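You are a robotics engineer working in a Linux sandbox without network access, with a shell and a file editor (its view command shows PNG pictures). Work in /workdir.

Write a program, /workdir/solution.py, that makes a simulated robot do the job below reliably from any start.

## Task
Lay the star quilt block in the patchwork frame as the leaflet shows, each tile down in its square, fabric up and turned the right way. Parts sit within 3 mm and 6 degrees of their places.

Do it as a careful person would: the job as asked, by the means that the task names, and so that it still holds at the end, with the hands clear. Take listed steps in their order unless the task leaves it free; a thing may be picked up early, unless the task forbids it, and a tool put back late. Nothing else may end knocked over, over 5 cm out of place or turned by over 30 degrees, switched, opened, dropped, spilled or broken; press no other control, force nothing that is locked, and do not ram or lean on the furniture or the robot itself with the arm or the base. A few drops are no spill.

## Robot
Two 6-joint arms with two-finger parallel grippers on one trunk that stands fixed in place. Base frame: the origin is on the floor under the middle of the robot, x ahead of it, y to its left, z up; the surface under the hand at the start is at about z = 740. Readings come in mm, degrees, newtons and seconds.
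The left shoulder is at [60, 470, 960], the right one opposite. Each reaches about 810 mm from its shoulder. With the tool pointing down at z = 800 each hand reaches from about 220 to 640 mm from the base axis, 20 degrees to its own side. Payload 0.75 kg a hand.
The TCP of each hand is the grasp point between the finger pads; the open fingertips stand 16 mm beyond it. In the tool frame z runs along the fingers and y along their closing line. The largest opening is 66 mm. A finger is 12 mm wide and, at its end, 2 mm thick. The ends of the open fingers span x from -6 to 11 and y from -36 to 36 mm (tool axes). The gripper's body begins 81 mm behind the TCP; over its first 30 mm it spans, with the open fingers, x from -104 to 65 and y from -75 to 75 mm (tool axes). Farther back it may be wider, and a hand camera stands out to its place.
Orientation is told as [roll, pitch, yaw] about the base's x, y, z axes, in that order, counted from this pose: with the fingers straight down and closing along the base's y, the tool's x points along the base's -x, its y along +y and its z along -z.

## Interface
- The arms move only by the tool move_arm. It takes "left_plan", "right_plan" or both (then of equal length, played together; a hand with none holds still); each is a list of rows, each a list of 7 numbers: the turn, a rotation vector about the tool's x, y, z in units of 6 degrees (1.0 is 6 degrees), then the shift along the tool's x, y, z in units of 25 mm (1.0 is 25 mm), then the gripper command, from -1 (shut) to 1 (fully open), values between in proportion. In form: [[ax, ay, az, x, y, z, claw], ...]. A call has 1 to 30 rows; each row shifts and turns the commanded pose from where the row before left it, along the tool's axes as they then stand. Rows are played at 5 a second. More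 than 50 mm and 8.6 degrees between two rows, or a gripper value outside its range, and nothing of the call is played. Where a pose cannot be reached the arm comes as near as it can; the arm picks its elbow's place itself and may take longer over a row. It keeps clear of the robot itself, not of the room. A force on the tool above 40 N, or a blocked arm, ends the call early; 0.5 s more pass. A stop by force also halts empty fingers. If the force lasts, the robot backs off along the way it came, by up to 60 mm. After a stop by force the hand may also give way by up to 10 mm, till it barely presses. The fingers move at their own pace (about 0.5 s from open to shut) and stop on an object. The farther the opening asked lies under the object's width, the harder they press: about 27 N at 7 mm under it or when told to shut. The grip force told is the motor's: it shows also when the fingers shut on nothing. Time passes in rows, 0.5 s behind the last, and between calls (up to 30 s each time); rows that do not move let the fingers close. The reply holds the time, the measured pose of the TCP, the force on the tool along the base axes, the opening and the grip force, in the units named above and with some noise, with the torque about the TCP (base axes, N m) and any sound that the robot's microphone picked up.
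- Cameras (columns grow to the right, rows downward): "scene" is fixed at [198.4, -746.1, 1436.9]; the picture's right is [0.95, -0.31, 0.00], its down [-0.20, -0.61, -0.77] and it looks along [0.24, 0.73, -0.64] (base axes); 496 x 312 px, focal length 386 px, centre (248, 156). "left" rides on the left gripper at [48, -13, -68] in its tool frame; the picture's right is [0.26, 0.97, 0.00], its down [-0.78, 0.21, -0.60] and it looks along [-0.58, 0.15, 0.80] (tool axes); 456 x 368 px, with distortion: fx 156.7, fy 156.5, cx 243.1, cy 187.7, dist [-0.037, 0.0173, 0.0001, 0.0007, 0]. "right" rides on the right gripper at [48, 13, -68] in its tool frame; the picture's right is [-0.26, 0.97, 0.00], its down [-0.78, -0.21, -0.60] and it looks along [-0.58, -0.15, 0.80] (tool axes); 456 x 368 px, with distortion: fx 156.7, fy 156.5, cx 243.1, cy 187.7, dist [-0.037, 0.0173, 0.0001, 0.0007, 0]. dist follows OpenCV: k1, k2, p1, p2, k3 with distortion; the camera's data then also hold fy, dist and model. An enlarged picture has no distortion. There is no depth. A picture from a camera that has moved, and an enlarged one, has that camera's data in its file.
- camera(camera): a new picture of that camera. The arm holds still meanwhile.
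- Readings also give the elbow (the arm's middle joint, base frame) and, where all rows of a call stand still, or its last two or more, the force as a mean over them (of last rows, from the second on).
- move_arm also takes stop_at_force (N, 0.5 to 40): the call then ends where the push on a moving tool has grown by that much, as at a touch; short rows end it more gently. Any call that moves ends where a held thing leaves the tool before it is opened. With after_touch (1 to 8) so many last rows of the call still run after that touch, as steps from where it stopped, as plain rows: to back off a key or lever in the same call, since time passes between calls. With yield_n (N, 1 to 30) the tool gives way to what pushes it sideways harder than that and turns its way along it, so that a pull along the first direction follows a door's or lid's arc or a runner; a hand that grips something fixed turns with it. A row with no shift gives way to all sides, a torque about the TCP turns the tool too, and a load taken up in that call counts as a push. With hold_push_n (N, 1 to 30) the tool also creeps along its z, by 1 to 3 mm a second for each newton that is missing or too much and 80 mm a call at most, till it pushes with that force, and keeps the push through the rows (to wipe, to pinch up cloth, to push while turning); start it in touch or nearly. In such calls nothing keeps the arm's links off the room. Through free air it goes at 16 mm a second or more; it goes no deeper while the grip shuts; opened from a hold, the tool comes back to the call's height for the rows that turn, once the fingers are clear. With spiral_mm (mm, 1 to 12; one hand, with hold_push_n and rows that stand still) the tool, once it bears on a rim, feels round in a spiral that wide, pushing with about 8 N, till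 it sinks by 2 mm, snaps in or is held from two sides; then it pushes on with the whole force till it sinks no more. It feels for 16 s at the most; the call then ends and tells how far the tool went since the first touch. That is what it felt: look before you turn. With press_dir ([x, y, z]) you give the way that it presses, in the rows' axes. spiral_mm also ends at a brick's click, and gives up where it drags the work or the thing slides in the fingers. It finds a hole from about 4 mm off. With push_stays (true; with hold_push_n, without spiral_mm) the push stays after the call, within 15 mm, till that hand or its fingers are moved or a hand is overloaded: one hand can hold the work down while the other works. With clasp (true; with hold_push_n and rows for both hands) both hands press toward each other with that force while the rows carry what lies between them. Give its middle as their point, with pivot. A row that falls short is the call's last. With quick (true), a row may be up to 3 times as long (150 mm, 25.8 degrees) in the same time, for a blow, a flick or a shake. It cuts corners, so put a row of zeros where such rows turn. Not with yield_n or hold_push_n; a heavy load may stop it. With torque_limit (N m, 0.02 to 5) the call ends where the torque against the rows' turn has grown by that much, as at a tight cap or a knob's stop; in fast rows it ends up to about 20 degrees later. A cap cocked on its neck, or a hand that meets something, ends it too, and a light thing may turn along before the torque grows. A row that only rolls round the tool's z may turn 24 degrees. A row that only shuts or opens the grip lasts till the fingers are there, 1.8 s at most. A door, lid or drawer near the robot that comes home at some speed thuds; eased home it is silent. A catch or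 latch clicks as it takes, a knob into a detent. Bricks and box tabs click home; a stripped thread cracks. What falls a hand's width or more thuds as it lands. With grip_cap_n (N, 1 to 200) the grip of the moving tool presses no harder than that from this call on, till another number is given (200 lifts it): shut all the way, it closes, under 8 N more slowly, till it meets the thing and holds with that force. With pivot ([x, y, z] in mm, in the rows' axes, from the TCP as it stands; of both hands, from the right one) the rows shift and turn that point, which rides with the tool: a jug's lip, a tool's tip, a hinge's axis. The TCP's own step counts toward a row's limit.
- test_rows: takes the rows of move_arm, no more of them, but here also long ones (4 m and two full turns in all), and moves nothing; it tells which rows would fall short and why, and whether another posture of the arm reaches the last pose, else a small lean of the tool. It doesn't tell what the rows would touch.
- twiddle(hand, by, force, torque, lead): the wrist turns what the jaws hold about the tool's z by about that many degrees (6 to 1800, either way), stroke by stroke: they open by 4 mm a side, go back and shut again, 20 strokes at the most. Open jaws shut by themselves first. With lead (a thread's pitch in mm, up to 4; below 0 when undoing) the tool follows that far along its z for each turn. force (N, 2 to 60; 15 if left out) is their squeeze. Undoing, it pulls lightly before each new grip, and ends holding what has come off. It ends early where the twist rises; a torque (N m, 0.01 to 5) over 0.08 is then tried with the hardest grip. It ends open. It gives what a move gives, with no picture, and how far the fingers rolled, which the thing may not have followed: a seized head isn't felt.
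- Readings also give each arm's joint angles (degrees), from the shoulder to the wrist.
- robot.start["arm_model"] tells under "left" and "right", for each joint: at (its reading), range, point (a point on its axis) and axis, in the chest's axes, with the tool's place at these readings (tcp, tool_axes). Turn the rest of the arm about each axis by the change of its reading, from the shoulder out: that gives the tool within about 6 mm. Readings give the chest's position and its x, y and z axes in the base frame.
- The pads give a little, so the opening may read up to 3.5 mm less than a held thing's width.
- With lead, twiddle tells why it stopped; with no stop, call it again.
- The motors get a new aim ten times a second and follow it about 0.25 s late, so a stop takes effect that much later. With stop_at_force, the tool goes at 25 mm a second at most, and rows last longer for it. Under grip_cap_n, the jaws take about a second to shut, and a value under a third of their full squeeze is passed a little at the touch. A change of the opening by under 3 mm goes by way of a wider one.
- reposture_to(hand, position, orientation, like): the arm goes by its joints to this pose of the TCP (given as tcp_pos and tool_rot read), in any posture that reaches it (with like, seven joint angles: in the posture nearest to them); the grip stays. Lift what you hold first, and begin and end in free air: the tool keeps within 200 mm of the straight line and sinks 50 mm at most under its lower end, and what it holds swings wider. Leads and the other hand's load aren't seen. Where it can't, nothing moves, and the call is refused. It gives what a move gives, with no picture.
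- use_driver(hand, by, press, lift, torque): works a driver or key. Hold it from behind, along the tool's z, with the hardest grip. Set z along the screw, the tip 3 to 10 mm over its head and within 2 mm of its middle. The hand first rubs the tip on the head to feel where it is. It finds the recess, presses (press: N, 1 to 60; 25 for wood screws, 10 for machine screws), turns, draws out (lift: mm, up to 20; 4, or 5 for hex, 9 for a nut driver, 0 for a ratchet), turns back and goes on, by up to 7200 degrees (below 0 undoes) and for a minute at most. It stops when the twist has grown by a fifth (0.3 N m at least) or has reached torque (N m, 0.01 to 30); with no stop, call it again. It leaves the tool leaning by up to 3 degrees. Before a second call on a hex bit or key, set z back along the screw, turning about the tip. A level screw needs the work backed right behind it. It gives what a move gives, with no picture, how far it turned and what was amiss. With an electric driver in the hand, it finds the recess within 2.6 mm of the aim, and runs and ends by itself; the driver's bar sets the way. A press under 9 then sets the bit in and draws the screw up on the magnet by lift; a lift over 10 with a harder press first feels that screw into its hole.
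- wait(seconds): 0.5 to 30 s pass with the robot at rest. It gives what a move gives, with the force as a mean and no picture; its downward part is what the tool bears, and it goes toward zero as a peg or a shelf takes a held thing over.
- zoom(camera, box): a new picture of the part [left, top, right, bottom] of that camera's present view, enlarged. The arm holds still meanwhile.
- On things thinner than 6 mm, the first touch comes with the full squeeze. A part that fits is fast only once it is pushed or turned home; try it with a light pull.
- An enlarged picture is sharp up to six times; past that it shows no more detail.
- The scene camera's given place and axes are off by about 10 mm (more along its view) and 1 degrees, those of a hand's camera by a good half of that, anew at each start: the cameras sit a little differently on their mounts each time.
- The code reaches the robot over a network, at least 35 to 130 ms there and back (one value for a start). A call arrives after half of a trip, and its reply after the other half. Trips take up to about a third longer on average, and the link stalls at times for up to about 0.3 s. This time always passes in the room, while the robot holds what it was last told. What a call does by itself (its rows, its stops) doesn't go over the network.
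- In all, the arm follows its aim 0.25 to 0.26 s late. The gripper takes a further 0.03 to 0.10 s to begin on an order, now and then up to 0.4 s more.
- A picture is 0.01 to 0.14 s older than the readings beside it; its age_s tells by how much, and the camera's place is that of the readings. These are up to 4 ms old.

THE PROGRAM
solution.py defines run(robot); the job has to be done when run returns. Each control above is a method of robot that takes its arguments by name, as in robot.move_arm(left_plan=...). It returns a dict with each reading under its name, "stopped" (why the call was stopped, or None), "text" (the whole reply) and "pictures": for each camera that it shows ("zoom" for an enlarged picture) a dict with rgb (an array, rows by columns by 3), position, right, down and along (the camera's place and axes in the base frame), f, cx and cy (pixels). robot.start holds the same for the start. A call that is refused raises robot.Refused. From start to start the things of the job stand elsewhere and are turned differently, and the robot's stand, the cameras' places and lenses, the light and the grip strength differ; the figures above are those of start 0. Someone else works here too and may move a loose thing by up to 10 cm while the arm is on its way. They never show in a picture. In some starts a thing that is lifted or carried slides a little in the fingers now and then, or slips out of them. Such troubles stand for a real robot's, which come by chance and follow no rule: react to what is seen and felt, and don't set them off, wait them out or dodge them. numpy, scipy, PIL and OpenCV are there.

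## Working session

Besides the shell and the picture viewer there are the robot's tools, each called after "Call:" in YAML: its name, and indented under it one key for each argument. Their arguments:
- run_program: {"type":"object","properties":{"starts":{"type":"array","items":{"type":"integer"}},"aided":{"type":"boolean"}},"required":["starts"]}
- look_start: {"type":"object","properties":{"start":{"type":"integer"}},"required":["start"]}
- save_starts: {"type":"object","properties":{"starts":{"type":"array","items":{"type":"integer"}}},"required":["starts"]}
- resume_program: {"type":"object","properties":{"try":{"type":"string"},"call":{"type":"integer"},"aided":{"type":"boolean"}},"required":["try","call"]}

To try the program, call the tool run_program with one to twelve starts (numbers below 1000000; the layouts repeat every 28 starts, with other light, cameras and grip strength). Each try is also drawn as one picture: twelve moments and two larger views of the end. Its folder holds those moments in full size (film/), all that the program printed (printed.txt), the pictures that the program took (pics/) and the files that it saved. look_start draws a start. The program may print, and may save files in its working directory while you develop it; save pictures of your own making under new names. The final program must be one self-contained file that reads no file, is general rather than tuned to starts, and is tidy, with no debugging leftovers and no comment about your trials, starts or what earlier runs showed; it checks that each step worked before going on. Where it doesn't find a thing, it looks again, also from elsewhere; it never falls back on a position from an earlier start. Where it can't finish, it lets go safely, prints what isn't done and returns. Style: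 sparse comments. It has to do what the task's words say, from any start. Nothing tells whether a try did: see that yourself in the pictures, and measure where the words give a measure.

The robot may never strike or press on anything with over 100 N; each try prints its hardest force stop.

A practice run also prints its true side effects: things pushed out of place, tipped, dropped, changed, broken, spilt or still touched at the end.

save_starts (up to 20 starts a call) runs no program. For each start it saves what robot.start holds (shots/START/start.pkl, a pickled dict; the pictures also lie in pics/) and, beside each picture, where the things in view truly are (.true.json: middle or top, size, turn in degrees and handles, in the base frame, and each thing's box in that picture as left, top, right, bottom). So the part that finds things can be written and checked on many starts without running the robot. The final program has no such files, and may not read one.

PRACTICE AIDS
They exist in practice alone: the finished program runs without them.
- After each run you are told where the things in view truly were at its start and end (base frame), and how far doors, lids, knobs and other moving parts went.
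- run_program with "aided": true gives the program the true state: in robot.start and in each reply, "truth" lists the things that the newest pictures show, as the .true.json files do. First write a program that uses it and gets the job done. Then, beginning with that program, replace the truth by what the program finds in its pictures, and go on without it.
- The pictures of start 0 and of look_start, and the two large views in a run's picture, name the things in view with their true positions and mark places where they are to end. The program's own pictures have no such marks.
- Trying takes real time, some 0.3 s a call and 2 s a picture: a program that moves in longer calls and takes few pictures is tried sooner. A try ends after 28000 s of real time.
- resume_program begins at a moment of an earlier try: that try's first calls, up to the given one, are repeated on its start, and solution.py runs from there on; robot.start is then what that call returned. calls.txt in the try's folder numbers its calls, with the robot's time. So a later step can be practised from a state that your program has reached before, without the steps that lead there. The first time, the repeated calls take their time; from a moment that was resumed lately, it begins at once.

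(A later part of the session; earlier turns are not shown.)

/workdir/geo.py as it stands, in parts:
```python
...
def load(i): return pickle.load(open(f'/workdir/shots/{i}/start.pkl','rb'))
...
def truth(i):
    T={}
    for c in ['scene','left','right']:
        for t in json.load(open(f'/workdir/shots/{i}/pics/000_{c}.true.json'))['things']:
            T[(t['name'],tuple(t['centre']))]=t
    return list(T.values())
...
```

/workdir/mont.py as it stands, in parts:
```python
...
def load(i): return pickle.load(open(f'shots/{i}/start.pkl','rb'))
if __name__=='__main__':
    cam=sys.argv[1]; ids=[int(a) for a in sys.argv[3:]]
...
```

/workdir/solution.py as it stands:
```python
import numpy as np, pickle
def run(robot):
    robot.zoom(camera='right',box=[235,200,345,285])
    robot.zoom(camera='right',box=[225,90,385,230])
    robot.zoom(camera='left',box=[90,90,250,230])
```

View /workdir/v/a.png

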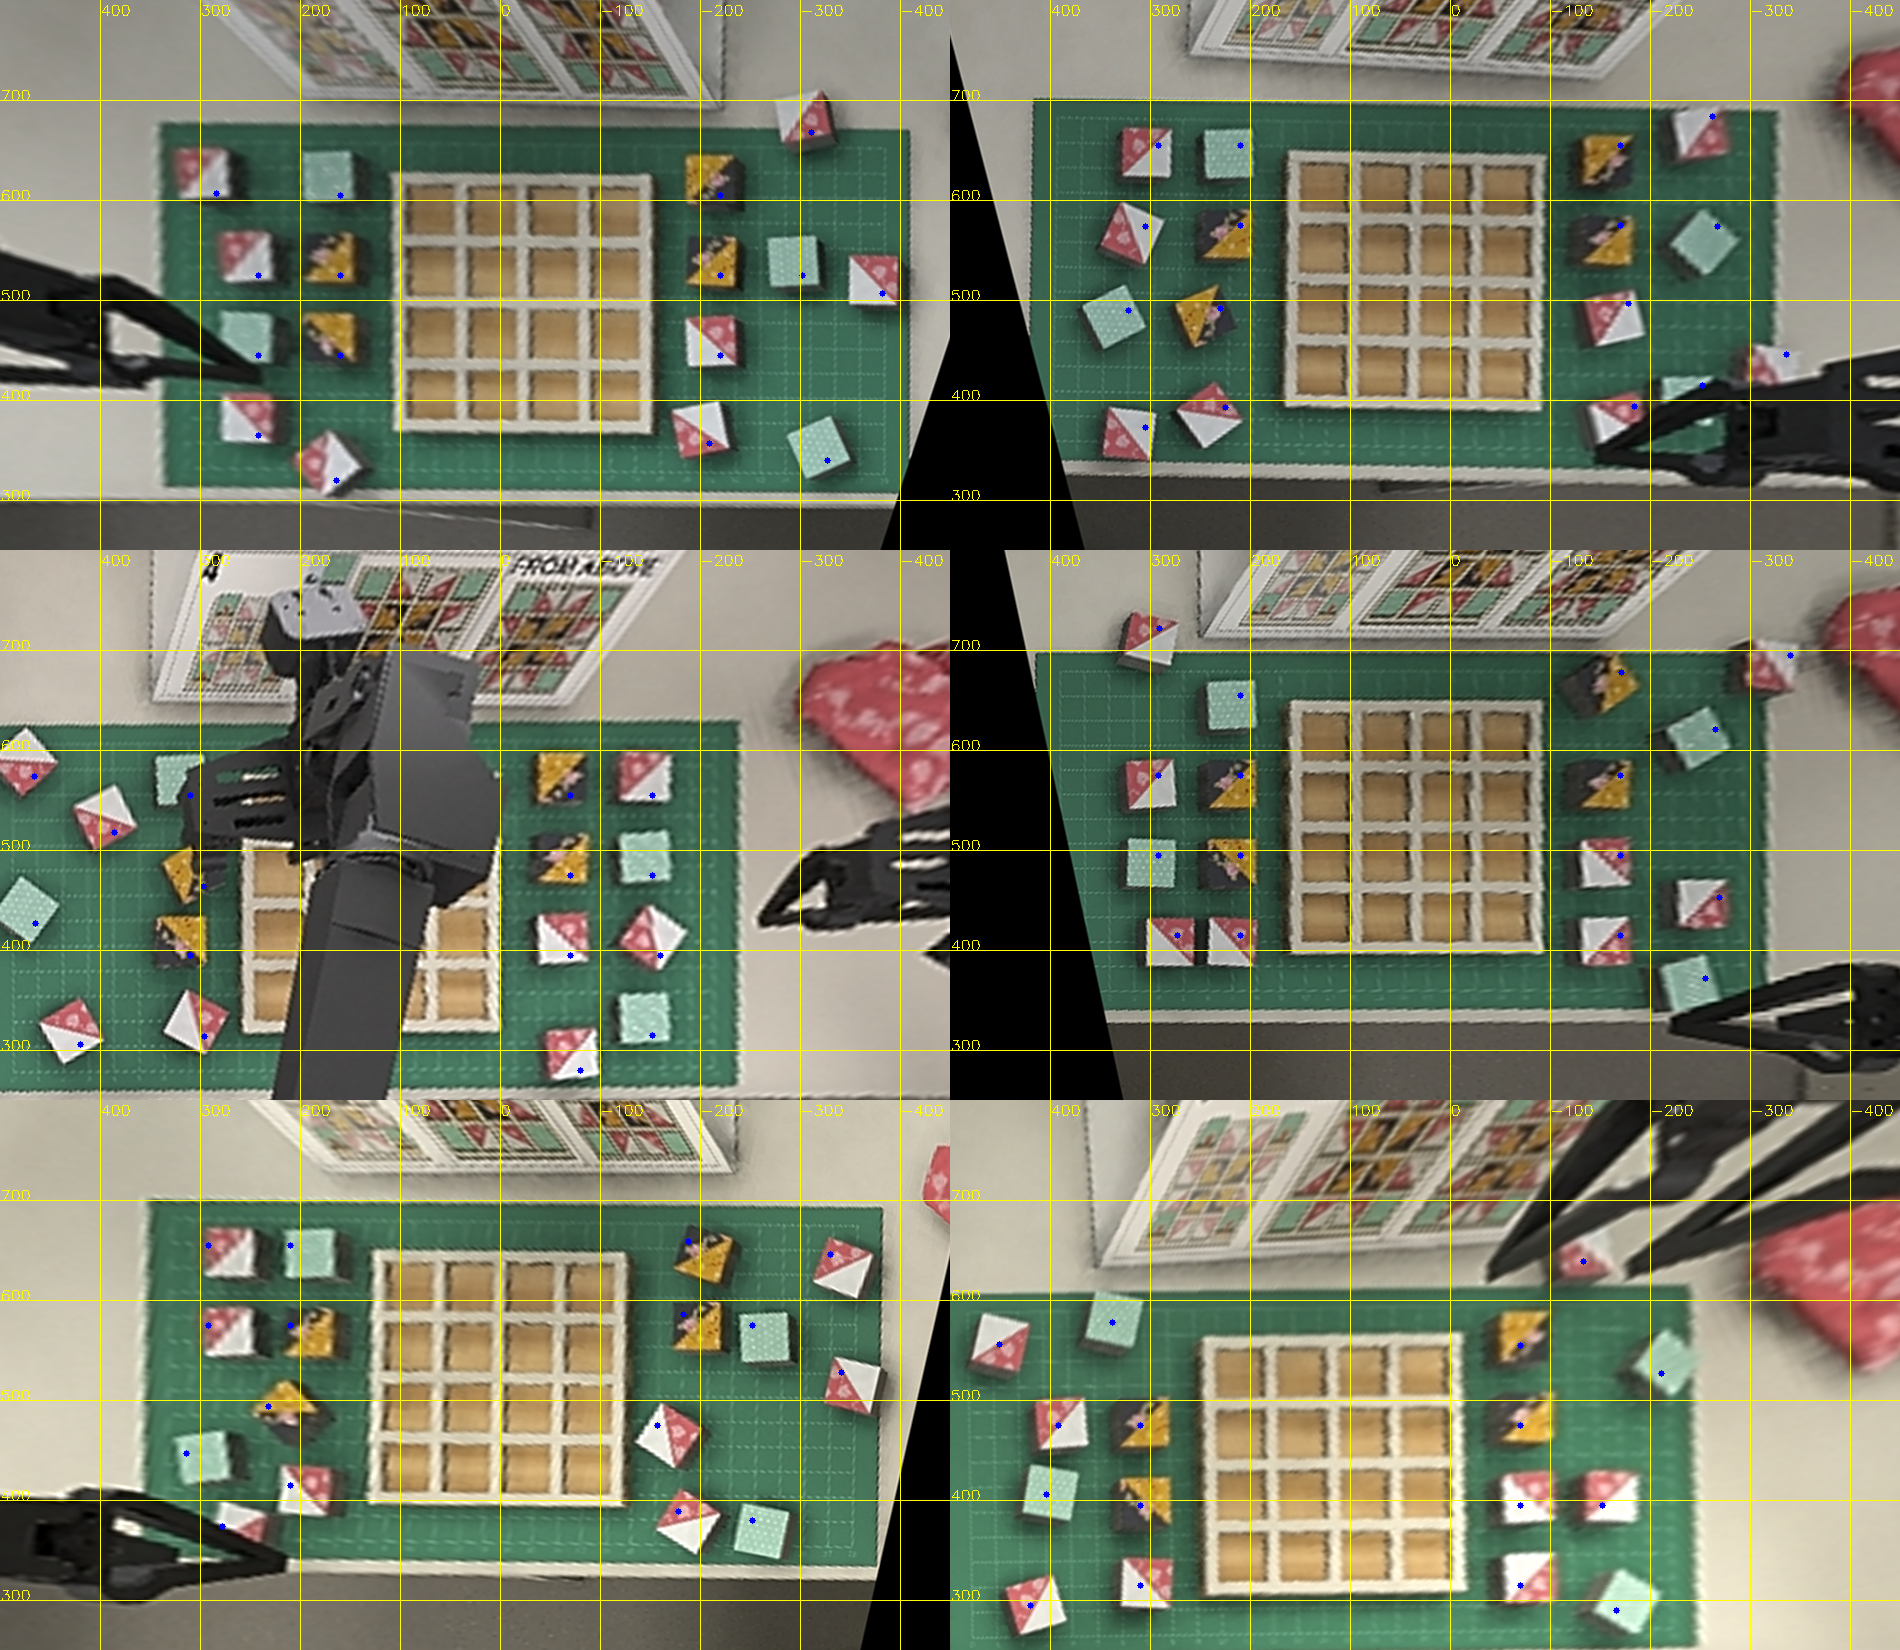

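```bash
cd /workdir; python3 - <<'E'
from geo import *
nom=[(x,y) for x in (365,445,525,605) for y in (160,242,-220,-302)]
for i in range(28):
    P=np.array([t['centre'][:2] for t in truth(i)])
    best=max(((sum(np.abs(P-np.array(n)-[dx,dy]).max(1).min()<1.5 for n in nom),dx,dy) for dx in range(-100,101,50) for dy in range(-200,201,50)))
    c=np.array([485+best[1],-30+best[2]])
    D=np.zeros((4,4));H=[]
    for r in range(4):
        for k in range(4):
            p=c+[93-62*r,93-62*k]
            D[r,k]=min(np.linalg.norm(p-[60,470]),np.linalg.norm(p-[60,-470]))
    print(i,best[0],c,D[0].round(),D[1].round())
E
```

```text
0 10 [485 -30] [659. 699. 660. 623.] [611. 654. 613. 573.]
1 6 [535  20] [671. 706. 730. 693.] [619. 657. 683. 643.]
2 6 [435 -30] [620. 663. 622. 583.] [575. 620. 576. 534.]
3 6 [485  20] [629. 666. 692. 653.] [579. 619. 647. 605.]
4 8 [485 -30] [659. 699. 660. 623.] [611. 654. 613. 573.]
5 3 [485  70] [602. 636. 674. 684.] [550. 587. 627. 639.]
6 5 [485 -30] [659. 699. 660. 623.] [611. 654. 613. 573.]
7 8 [435 120] [534. 566. 603. 644.] [481. 516. 557. 601.]
8 6 [535  20] [671. 706. 730. 693.] [619. 657. 683. 643.]
9 7 [485  20] [629. 666. 692. 653.] [579. 619. 647. 605.]
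10 4 [485  70] [602. 636. 674. 684.] [550. 587. 627. 639.]
11 6 [485 -30] [659. 699. 660. 623.] [611. 654. 613. 573.]
12 7 [485 -30] [659. 699. 660. 623.] [611. 654. 613. 573.]
13 8 [485 -30] [659. 699. 660. 623.] [611. 654. 613. 573.]
14 8 [535 -30] [699. 737. 700. 666.] [649. 690. 651. 614.]
15 5 [485 -30] [659. 699. 660. 623.] [611. 654. 613. 573.]
16 8 [485  70] [602. 636. 674. 684.] [550. 587. 627. 639.]
17 9 [535  20] [671. 706. 730. 693.] [619. 657. 683. 643.]
18 6 [485 -30] [659. 699. 660. 623.] [611. 654. 613. 573.]
19 8 [535 -30] [699. 737. 700. 666.] [649. 690. 651. 614.]
20 6 [435 -30] [620. 663. 622. 583.] [575. 620. 576. 534.]
21 6 [535  20] [671. 706. 730. 693.] [619. 657. 683. 643.]
22 4 [485 -30] [659. 699. 660. 623.] [611. 654. 613. 573.]
23 6 [535  20] [671. 706. 730. 693.] [619. 657. 683. 643.]
24 9 [435  70] [560. 596. 636. 647.] [509. 549. 592. 604.]
25 9 [435 120] [534. 566. 603. 644.] [481. 516. 557. 601.]
26 5 [435  20] [589. 628. 656. 614.] [541. 583. 613. 568.]
27 7 [485  20] [629. 666. 692. 653.] [579. 619. 647. 605.]
```

```bash
cd /workdir; cat > xlib.py <<'E'
import numpy as np, pickle, cv2
from scipy.spatial.transform import Rotation as Ro
np.set_printoptions(precision=1,suppress=True,linewidth=200)
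R0=np.diag([-1,1,-1.])
def rv(v): return Ro.from_rotvec(np.radians(np.asarray(v,float))).as_matrix()
def lg(R): return np.degrees(Ro.from_matrix(R).as_rotvec())
def ori(yaw,tilt=0,roll=0):
    "tool leaning outward by tilt toward heading yaw, rolled about its own z"
    return rv([0,0,yaw])@rv([0,-tilt,0])@R0@rv([0,0,roll])
class X:
    def __init__(s,robot):
        s.r=robot; s.last=robot.start; s.g={'left':1,'right':1}; s.log=[]
        s.cmd={h:s.pose(h) for h in ('left','right')}
    def pose(s,h):
        return np.array(s.last[h+'_tcp_pos']),Ro.from_euler('xyz',s.last[h+'_tool_rot'],degrees=True).as_matrix()@R0
    def rows(s,h,p,R,step=35,rot=7,g=None,n=None):
        p0,Ra=s.cmd[h]; p=np.array(p,float)
        w=lg(Ra.T@R)
        n=n or int(max(1,np.ceil(np.linalg.norm(p-p0)/step),np.ceil(np.linalg.norm(w)/rot)))
        if g is not None: s.g[h]=g
        out=[]
        for k in range(n):
            Rk=Ra@rv(w*k/n)
            out.append([*map(float,w/n/6),*map(float,Rk.T@(p-p0)/n/25),float(s.g[h])])
        s.cmd[h]=(p,R); return out
    def play(s,h,rows,**kw):
        for k in range(0,len(rows),30):
            s.last=s.r.move_arm(**{h+'_plan':rows[k:k+30]},**kw)
            if s.last['stopped']: print('STOP',s.last['stopped'])
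        p,R=s.pose(h)
        print(h,'t',s.last['time_s'],'cmd',s.cmd[h][0],'err',p-s.cmd[h][0],'rot',lg(R@s.cmd[h][1].T),'F',s.last[h+'_contact_force'],'w',s.last[h+'_grip_width'],s.last[h+'_finger_force'],'q',s.last[h+'_joint angles'])
    def go(s,h,p,R,step=35,rot=7,g=None,n=None,still=0,**kw):
        rows=s.rows(h,p,R,step,rot,g,n)
        s.play(h,rows+[[0,0,0,0,0,0,s.g[h]]]*still,**kw)
    def pic(s,c,box=None,tag=''):
        r=s.r.camera(camera=c) if box is None else s.r.zoom(camera=c,box=[float(b) for b in box])
        p=list(r['pictures'].values())[0]
        s.log.append(dict(cam=c,tag=tag,pic=p,state={k:v for k,v in s.last.items() if k not in('pictures','text')},cmd=dict(s.cmd),truth=r.get('truth')))
        return p
    def aim(s,c,P,half,tag=''):
        if c=='scene': p=s.r.start['pictures']['scene']; pos=p['position']; A=np.array([p['right'],p['down'],p['along']])
        else:
            p=s.r.start['pictures'][c]
            R1=Ro.from_euler('xyz',s.r.start[c+'_tool_rot'],degrees=True).as_matrix()@R0
            t,R=s.pose(c); pos=t+R@R1.T@(p['position']-s.r.start[c+'_tcp_pos']); A=np.array([p['right'],p['down'],p['along']])@R1@R.T
        q=A@(np.array(P)-pos); u=p['f']*q[:2]/q[2]+[p['cx'],p['cy']]; r=p['f']*half/q[2]
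        H,W=p['rgb'].shape[:2]
        return s.pic(c,[max(0,u[0]-r),max(0,u[1]-r),min(W,u[0]+r),min(H,u[1]+r)],tag)
    def save(s): pickle.dump(s.log,open('log.pkl','wb'))
E
cat > e1.py <<'E'
def run(robot):
    x=X(robot)
    x.go('left',[380,330,950],ori(-20,0))
    # right hand over the frame, camera looking down
    x.go('right',[400,-80,860],ori(50,-10))
    x.pic('right'); x.aim('right',[423,-92,755],70); x.aim('right',[392,-123,755],35)
    x.go('right',[380,-140,800],ori(0,0))
    x.pic('right'); x.aim('right',[392,-123,755],45)
    x.go('right',[380,-140,800],ori(0,0),g=0.45,still=3)
    x.pic('right')
    x.go('right',[380,-140,800],ori(0,0),g=-1,still=3)
    x.pic('right')
    # small steps
    for d in [(1,0,0),(1,0,0),(1,0,0),(2,0,0),(2,0,0),(-1,0,0),(-2,0,0),(-2,0,0),(-2,0,0),(0,0,2),(0,0,2),(0,0,2),(0,0,2),(0,0,-2),(0,0,-2),(0,0,-2),(0,0,-2),(0,2,0),(0,2,0),(0,2,0),(0,-2,0),(0,-2,0),(0,-2,0)]:
        x.go('right',x.cmd['right'][0]+d,x.cmd['right'][1])
    x.go('right',[450,-200,850],ori(72,0),g=0.45)
    x.aim('scene',[450,-200,910],120)
    x.aim('scene',[450,-200,860],45)
    x.go('right',[450,-200,850],ori(-18,0))
    x.aim('scene',[450,-200,910],120)
    x.aim('scene',[450,-200,860],45)
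    x.save()
E
cat xlib.py e1.py > solution.py
```

```text
(no output)
```

Call:
run_program:
  starts: [0]

```text
start 0: the program ran to its end; ended at 34 s after 41 calls; force stops 0; side effects: none; picture: runs/006_start0/film.png
truly, at the start (base frame, mm): yellow and black patch tile middle [525.0, 160.0, 750.0], turned -180.0 degrees; red and white patch tile middle [357.0, -209.0, 750.0], turned -78.0 degrees; red and white patch tile middle [507.0, -382.0, 750.0], turned 89.0 degrees; green dotted patch tile middle [340.0, -327.0, 750.0], turned 24.0 degrees; yellow and black patch tile middle [445.0, 160.0, 750.0], turned -90.0 degrees; red and white patch tile middle [445.0, -220.0, 750.0], turned 93.0 degrees; red and white patch tile middle [525.0, 242.0, 750.0], turned -176.0 degrees; green dotted patch tile middle [445.0, 242.0, 750.0], turned 88.0 degrees; yellow and black patch tile middle [605.0, -220.0, 750.0], turned 0.0 degrees; red and white patch tile middle [365.0, 242.0, 750.0], turned 89.0 degrees; red and white patch tile middle [668.0, -311.0, 750.0], turned 14.0 degrees; green dotted patch tile middle [605.0, 160.0, 750.0], turned 92.0 degrees; yellow and black patch tile middle [525.0, -220.0, 750.0], turned 177.0 degrees; red and white patch tile middle [607.0, 284.0, 750.0], turned -176.0 degrees; red and white patch tile middle [320.0, 164.0, 750.0], turned -141.0 degrees; green dotted patch tile middle [525.0, -302.0, 750.0], turned 3.0 degrees
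truly, at the end (base frame, mm): yellow and black patch tile middle [525.0, 160.0, 750.0], turned -180.0 degrees; red and white patch tile middle [357.0, -209.0, 750.0], turned -78.0 degrees; red and white patch tile middle [507.0, -382.0, 750.0], turned 89.0 degrees; green dotted patch tile middle [340.0, -327.0, 750.0], turned 24.0 degrees; yellow and black patch tile middle [445.0, 160.0, 750.0], turned -90.0 degrees; red and white patch tile middle [445.0, -220.0, 750.0], turned 93.0 degrees; red and white patch tile middle [525.0, 242.0, 750.0], turned -176.0 degrees; green dotted patch tile middle [445.0, 242.0, 750.0], turned 88.0 degrees; yellow and black patch tile middle [605.0, -220.0, 750.0], turned 0.0 degrees; red and white patch tile middle [365.0, 242.0, 750.0], turned 89.0 degrees; red and white patch tile middle [668.0, -311.0, 750.0], turned 14.0 degrees; green dotted patch tile middle [605.0, 160.0, 750.0], turned 92.0 degrees; yellow and black patch tile middle [525.0, -220.0, 750.0], turned 177.0 degrees; red and white patch tile middle [607.0, 284.0, 750.0], turned -176.0 degrees; red and white patch tile middle [320.0, 164.0, 750.0], turned -141.0 degrees; green dotted patch tile middle [525.0, -302.0, 750.0], turned 3.0 degrees
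] F [6.7, 7.8, -3.5] w 0.1 20.1 q [45.7, 34.8, 0.0, 91.9, 0.3, 54.0, 45.4]
right t 17.5 cmd [ 380. -140.  802.] err [-0.1 -1.5 -7.6] rot [-0.3  0.5  0.1] F [6.0, 5.8, -4.3] w 0.1 20.5 q [45.7, 34.7, 0.0, 91.9, 0.3, 54.0, 45.4]
right t 18.3 cmd [ 380. -140.  804.] err [-0.2 -1.  -7.6] rot [-0.2  0.4  0.1] F [5.5, 5.5, -4.7] w 0.1 20.2 q [45.7, 34.4, 0.0, 91.9, 0.3, 54.1, 45.5]
right t 19.1 cmd [ 380. -140.  806.] err [-0.4 -1.3 -7.8] rot [-0.2  0.4  0.1] F [4.7, 4.9, -4.6] w 0.1 20.6 q [45.7, 34.2, 0.0, 92.0, 0.3, 54.4, 45.5]
right t 19.8 cmd [ 380. -140.  808.] err [-1.  -1.9 -9.1] rot [-0.4  0.6  0.1] F [3.6, 3.4, -4.0] w 0.1 20.1 q [45.7, 34.1, 0.0, 92.0, 0.3, 54.7, 45.5]
right t 20.6 cmd [ 380. -140.  806.] err [-1.  -1.9 -6.9] rot [-0.4  0.6  0.1] F [3.3, 3.4, -4.4] w 0.1 20.1 q [45.7, 34.0, 0.0, 92.0, 0.3, 54.7, 45.5]
right t 21.3 cmd [ 380. -140.  804.] err [-0.8 -1.6 -4.7] rot [-0.3  0.5  0.1] F [2.7, 3.7, -2.2] w 0.1 20.4 q [45.7, 34.0, 0.0, 92.0, 0.3, 54.6, 45.5]
right t 22.1 cmd [ 380. -140.  802.] err [-0.1 -1.  -2.6] rot [-0.   0.3  0.1] F [3.5, 3.9, -1.8] w 0.1 20.0 q [45.7, 34.0, 0.0, 92.0, 0.3, 54.3, 45.5]
right t 22.9 cmd [ 380. -140.  800.] err [ 0.1 -0.8 -0.6] rot [-0.   0.2  0.1] F [2.8, 3.3, -0.6] w 0.1 20.1 q [45.7, 34.0, 0.0, 92.0, 0.3, 54.2, 45.5]
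right t 23.6 cmd [ 380. -138.  800.] err [ 0.  -2.2 -0.6] rot [ 0.1  0.2 -0. ] F [-0.9, -2.1, 0.4] w 0.1 20.4 q [45.8, 34.0, 0.0, 92.0, 0.3, 54.1, 45.6]
right t 24.6 cmd [ 380. -136.  800.] err [ 0.3 -1.9  1.2] rot [ 0.2  0.1 -0. ] F [-4.9, -4.7, 0.5] w 0.1 20.4 q [45.9, 34.0, 0.0, 91.6, 0.3, 54.3, 45.8]
right t 25.4 cmd [ 380. -134.  800.] err [ 1.5 -1.3  2.7] rot [0.3 0.  0. ] F [-5.5, -5.7, 0.5] w 0.1 20.4 q [46.1, 34.2, 0.0, 90.9, 0.3, 54.7, 45.9]
right t 26.1 cmd [ 380. -136.  800.] err [1.5 0.8 2.6] rot [0.3 0.  0. ] F [-0.5, -1.4, 1.0] w 0.1 19.7 q [46.1, 34.2, 0.0, 90.9, 0.3, 54.7, 45.9]
right t 26.9 cmd [ 380. -138.  800.] err [1.2 2.5 2.4] rot [0.3 0.  0. ] F [1.9, 2.4, 1.3] w 0.1 20.2 q [46.1, 34.2, 0.0, 90.9, 0.3, 54.7, 45.9]
right t 27.6 cmd [ 380. -140.  800.] err [-0.2  3.1  0.3] rot [ 0.1  0.1 -0. ] F [2.5, 4.3, -0.1] w 0.1 20.1 q [46.1, 34.2, 0.0, 91.4, 0.3, 54.4, 45.9]
right t 30.4 cmd [ 450. -200.  850.] err [ -6.4  -0.9 -13.1] rot [-0.5  1.3 -0.3] F [0.1, -0.9, -4.7] w 47.4 0.0 q [34.9, 32.3, 0.0, 86.6, 0.3, 62.5, -37.0]
right t 33.7 cmd [ 450. -200.  850.] err [-1.   0.7 -7.5] rot [-0.1  0.8  0.5] F [1.3, 1.9, -3.1] w 47.4 0.1 q [34.7, 32.3, 0.0, 85.4, 0.4, 63.0, 51.9]
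```

```bash
cd /workdir; head -14 runs/006_start0/printed.txt; cat > show.py <<'E'
import pickle,sys,cv2,numpy as np
def sheet(ims,path='v/a.png',cols=3,sc=1.3,labels=None):
    H=max(i.shape[0] for i in ims);W=max(i.shape[1] for i in ims)
    o=[]
    for k,i in enumerate(ims):
        i=cv2.copyMakeBorder(np.ascontiguousarray(i),0,H-i.shape[0]+2,0,W-i.shape[1]+2,0)
        i=cv2.resize(i,None,fx=sc,fy=sc,interpolation=cv2.INTER_CUBIC)
        cv2.putText(i,str(labels[k] if labels else k),(5,18),0,0.55,(255,255,0),2)
        o.append(i)
    while len(o)%cols: o.append(o[0]*0)
    cv2.imwrite(path,np.vstack([np.hstack(o[k:k+cols]) for k in range(0,len(o),cols)])[...,::-1])
if __name__=='__main__':
    L=pickle.load(open(sys.argv[1]+'/log.pkl','rb'))
    ids=[int(a) for a in sys.argv[2].split(',')] if len(sys.argv)>2 and sys.argv[2]!='all' else range(len(L))
    sheet([L[i]['pic']['rgb'] for i in ids],cols=int(sys.argv[3]) if len(sys.argv)>3 else 3,sc=float(sys.argv[4]) if len(sys.argv)>4 else 1.2,labels=[f"{i} {L[i]['cam']} {L[i]['tag']}" for i in ids])
E
python3 show.py runs/006_start0 all 4 1
```

```text
left t 1.8 cmd [380. 330. 950.] err [ 2.7 -1.1 -3. ] rot [-0.1  0.6  0. ] F [6.7, -2.6, -0.8] w 65.8 0.1 q [23.4, 3.0, 0.0, 108.5, 0.4, 69.1, 3.2]
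right t 3.9 cmd [400. -80. 860.] err [-0.1  1.7  3.4] rot [ 0.  -0.1 -0.3] F [-7.9, -8.7, -1.1] w 66.0 0.1 q [49.1, 46.7, 0.0, 55.2, -0.2, 88.0, -0.6]
right t 6.3 cmd [ 380. -140.  800.] err [-1.9  1.6 -6.7] rot [-0.5  0.7  0.3] F [7.1, 6.0, -3.5] w 66.0 0.1 q [46.1, 35.0, 0.0, 91.5, 0.2, 54.3, 45.6]
right t 7.9 cmd [ 380. -140.  800.] err [-1.9  0.5 -6.7] rot [-0.6  0.6  0. ] F [2.1, 1.7, -3.9] w 47.9 0.0 q [46.1, 35.0, 0.0, 91.6, 0.0, 54.3, 46.0]
right t 9.6 cmd [ 380. -140.  800.] err [-1.5  0.4 -6.6] rot [-0.4  0.6  0.1] F [5.4, 5.4, -3.1] w 0.1 20.3 q [45.9, 34.9, 0.0, 91.6, 0.3, 54.2, 45.6]
right t 10.4 cmd [ 381. -140.  800.] err [-2.  -0.1 -6.5] rot [-0.4  0.6  0. ] F [3.2, 3.2, -3.1] w 0.1 19.6 q [45.9, 34.9, 0.0, 91.6, 0.3, 54.2, 45.6]
right t 11.2 cmd [ 382. -140.  800.] err [-1.4 -1.  -6.1] rot [-0.3  0.6  0. ] F [0.1, 0.7, -1.7] w 0.1 20.3 q [45.7, 34.9, 0.0, 91.6, 0.3, 54.2, 45.4]
right t 11.9 cmd [ 383. -140.  800.] err [-2.3 -0.9 -6. ] rot [-0.3  0.6  0. ] F [0.9, 1.8, -1.7] w 0.1 19.8 q [45.7, 34.9, 0.0, 91.6, 0.3, 54.2, 45.4]
right t 12.7 cmd [ 385. -140.  800.] err [-3.4 -1.9 -5.9] rot [-0.3  0.5  0.1] F [-2.1, -1.6, -1.7] w 0.1 19.9 q [45.5, 34.9, 0.0, 91.6, 0.3, 54.2, 45.2]
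right t 13.7 cmd [ 387. -140.  800.] err [-3.4 -1.3 -4.7] rot [-0.1  0.4  0.1] F [-2.5, -2.7, -1.9] w 0.1 19.7 q [45.4, 34.9, 0.0, 91.3, 0.3, 54.2, 45.1]
right t 14.5 cmd [ 386. -140.  800.] err [-2.  -0.9 -4.3] rot [-0.1  0.3  0.1] F [-3.7, -2.7, -0.7] w 0.1 20.4 q [45.4, 34.8, 0.0, 91.2, 0.3, 54.2, 45.1]
right t 15.2 cmd [ 384. -140.  800.] err [ 0.1 -0.9 -4.2] rot [-0.   0.3  0.1] F [1.8, 1.5, -0.7] w 0.1 20.2 q [45.4, 34.8, 0.0, 91.2, 0.3, 54.2, 45.1]
right t 16.0 cmd [ 382. -140.  800.] err [ 1.  -0.4 -4.2] rot [-0.1  0.3  0.1] F [4.7, 4.9, -2.0] w 0.1 20.1 q [45.5, 34.8, 0.0, 91.3, 0.3, 54.2, 45.2]
right t 16.8 cmd [ 380. -140.  800.] err [-0.3 -1.7 -6.6] rot [-0.4  0.6  0.1] F [6.7, 7.8, -3.5] w 0.1 20.1 q [45.7, 34.8, 0.0, 91.9, 0.3, 54.0, 45.4]
```

View /workdir/v/a.png

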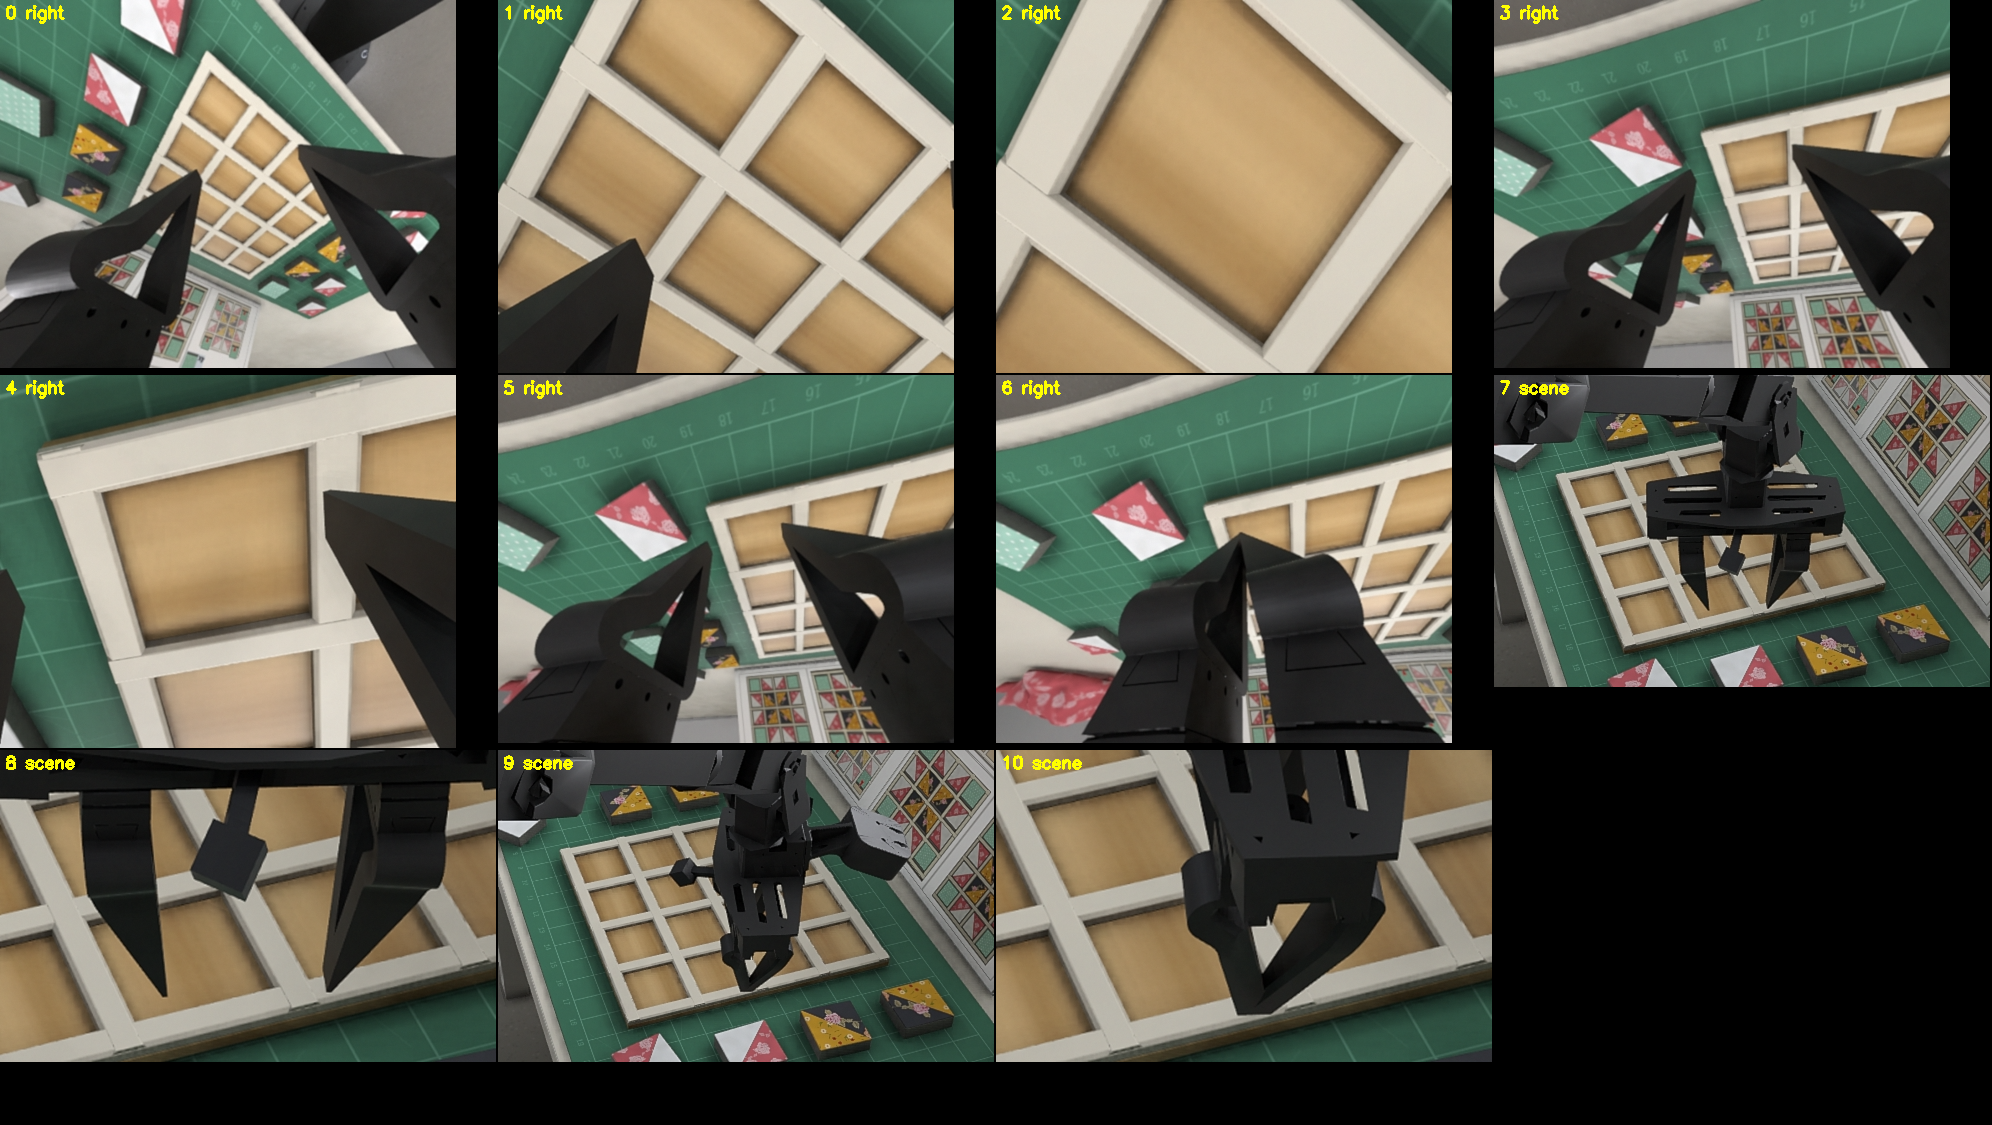

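```bash
cd /workdir; python3 show.py runs/006_start0 2,4 2 2.1
```

```text
(no output)
```

View /workdir/v/a.png

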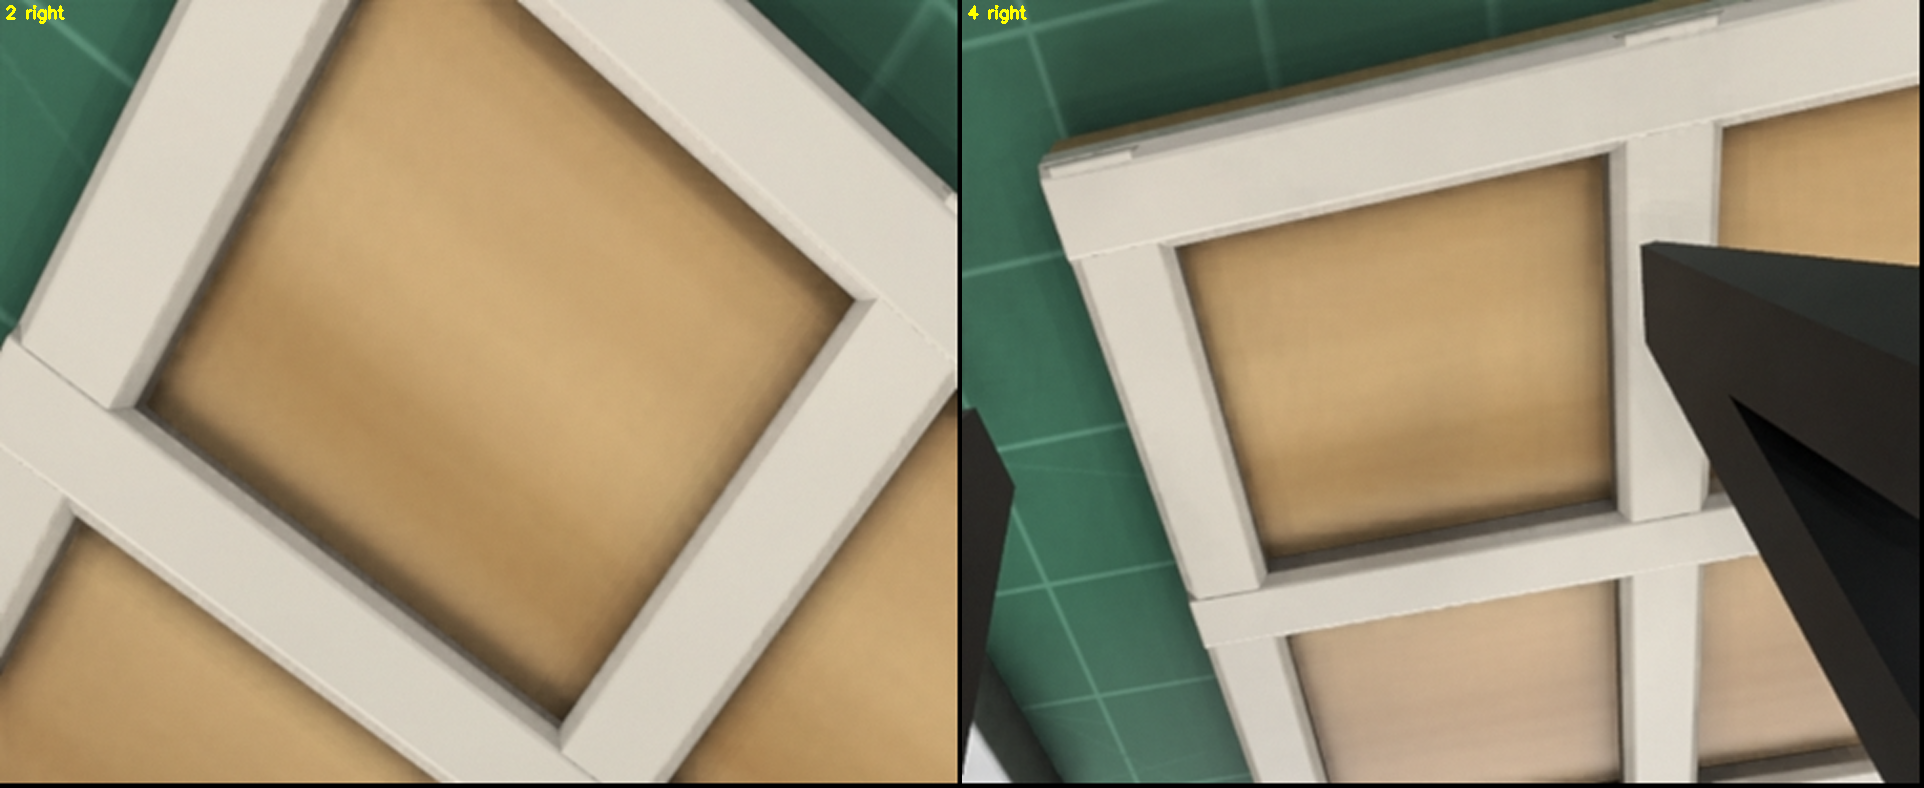

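```bash
cd /workdir; cat >> xlib.py <<'E'
L1,L2,L3=305.9,300.,199.7
def ik(h,p,R):
    S=np.array([60,470 if h=='left' else -470,960.]);W=np.array(p)-L3*R[:,2]-S
    r=np.hypot(*W[:2]);d=np.linalg.norm(W)
    if d>605: return None
    hd=np.arctan2(W[1],W[0]);a1=np.arctan2(W[2],r)+np.arccos((L1**2+d*d-L2**2)/(2*L1*d))
    a2=np.arctan2(W[2]-L1*np.sin(a1),r-L1*np.cos(a1))
    F=rv([0,0,np.degrees(hd)])@rv([0,-np.degrees(a2),0])
    M=F.T@R@np.array([[0,0,-1],[0,1,0],[1,0,0.]])
    a,b,c=Ro.from_matrix(M).as_euler('XYX',degrees=True)
    return np.array([np.degrees(hd),78.78-np.degrees(a1),11.2+np.degrees(a1-a2),a,b,c])
def ypr(yaw,th,ph=0): return rv([0,0,yaw])@rv([ph,0,0])@rv([0,-th,0])@R0
E
cat > e2.py <<'E'
def run(robot):
    x=X(robot); rng=np.random.default_rng(int(robot.start['left_tcp_pos'][0]*10))
    P=np.array([t['centre'][:2] for t in robot.start['truth']]) if isinstance(robot.start['truth'],list) else np.array([t['centre'][:2] for t in robot.start['truth']['things']])
    nom=[(a,b) for a in (365,445,525,605) for b in (160,242,-220,-302)]
    best=max(((sum(np.abs(P-np.array(n)-[dx,dy]).max(1).min()<1.5 for n in nom),dx,dy) for dx in range(-100,101,50) for dy in range(-200,201,50)))
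    C=np.array([485+best[1],-30+best[2]]);print(C)
    for h,o,s in (('right','left',1),('left','right',-1)):
        x.go(o,[330,s*430,980],ypr(0,0))
        cur=np.array([0,0,0.]); x.go(h,[400,-s*150,950],ypr(0,0)); pc=np.array([400,-s*150,950.])
        n=0
        while n<22:
            a=np.array([rng.uniform(-200,200),rng.uniform(-35,25),rng.uniform(-12,12)])
            p=np.array([C[0]+rng.uniform(-130,60),C[1]+rng.uniform(-150,150),rng.uniform(810,900)])
            if abs(a[0]-cur[0])>140: continue
            R=ypr(*a); look=R@[-0.58,0,0.8]; cam=p+R@[48,0,-68]; hit=cam+look*(755-cam[2])/look[2]
            if np.abs(hit[:2]-C).max()>130: continue
            N=int(max(3,np.abs(a-cur).sum()/7,np.linalg.norm(p-pc)/30))+1
            path=[(pc+(p-pc)*k/N,ypr(*(cur+(a-cur)*k/N))) for k in range(1,N+1)]
            Q=[ik(h,*w) for w in path]
            if any(q is None for q in Q): continue
            Q=np.array(Q)
            if Q[:,1].max()>68 or Q[:,4].max()>120 or Q[:,4].min()<15 or np.abs(Q[:,5]).max()>168 or np.abs(np.diff(Q[:,5])).max()>40: continue
            if max((w[0]+w[1]@[-130,0,-110])[0] for w in path)>C[0]+190: continue
            rows=sum((x.rows(h,*w,step=49,rot=8.5) for w in path),[])
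            x.play(h,rows+[[0,0,0,0,0,0,1]]); print('  ik',Q[-1]); cur,pc=a,p
            x.pic(h); x.log[-1]['C']=C; n+=1
        N=int(np.abs(cur).sum()/7)+6
        x.play(h,sum((x.rows(h,pc+(np.array([400,-s*200,950.])-pc)*k/N,ypr(*(cur*(1-k/N))),step=49,rot=8.5) for k in range(1,N+1)),[]))
    x.save()
E
cat xlib.py e2.py > solution.py
```

```text
(no output)
```

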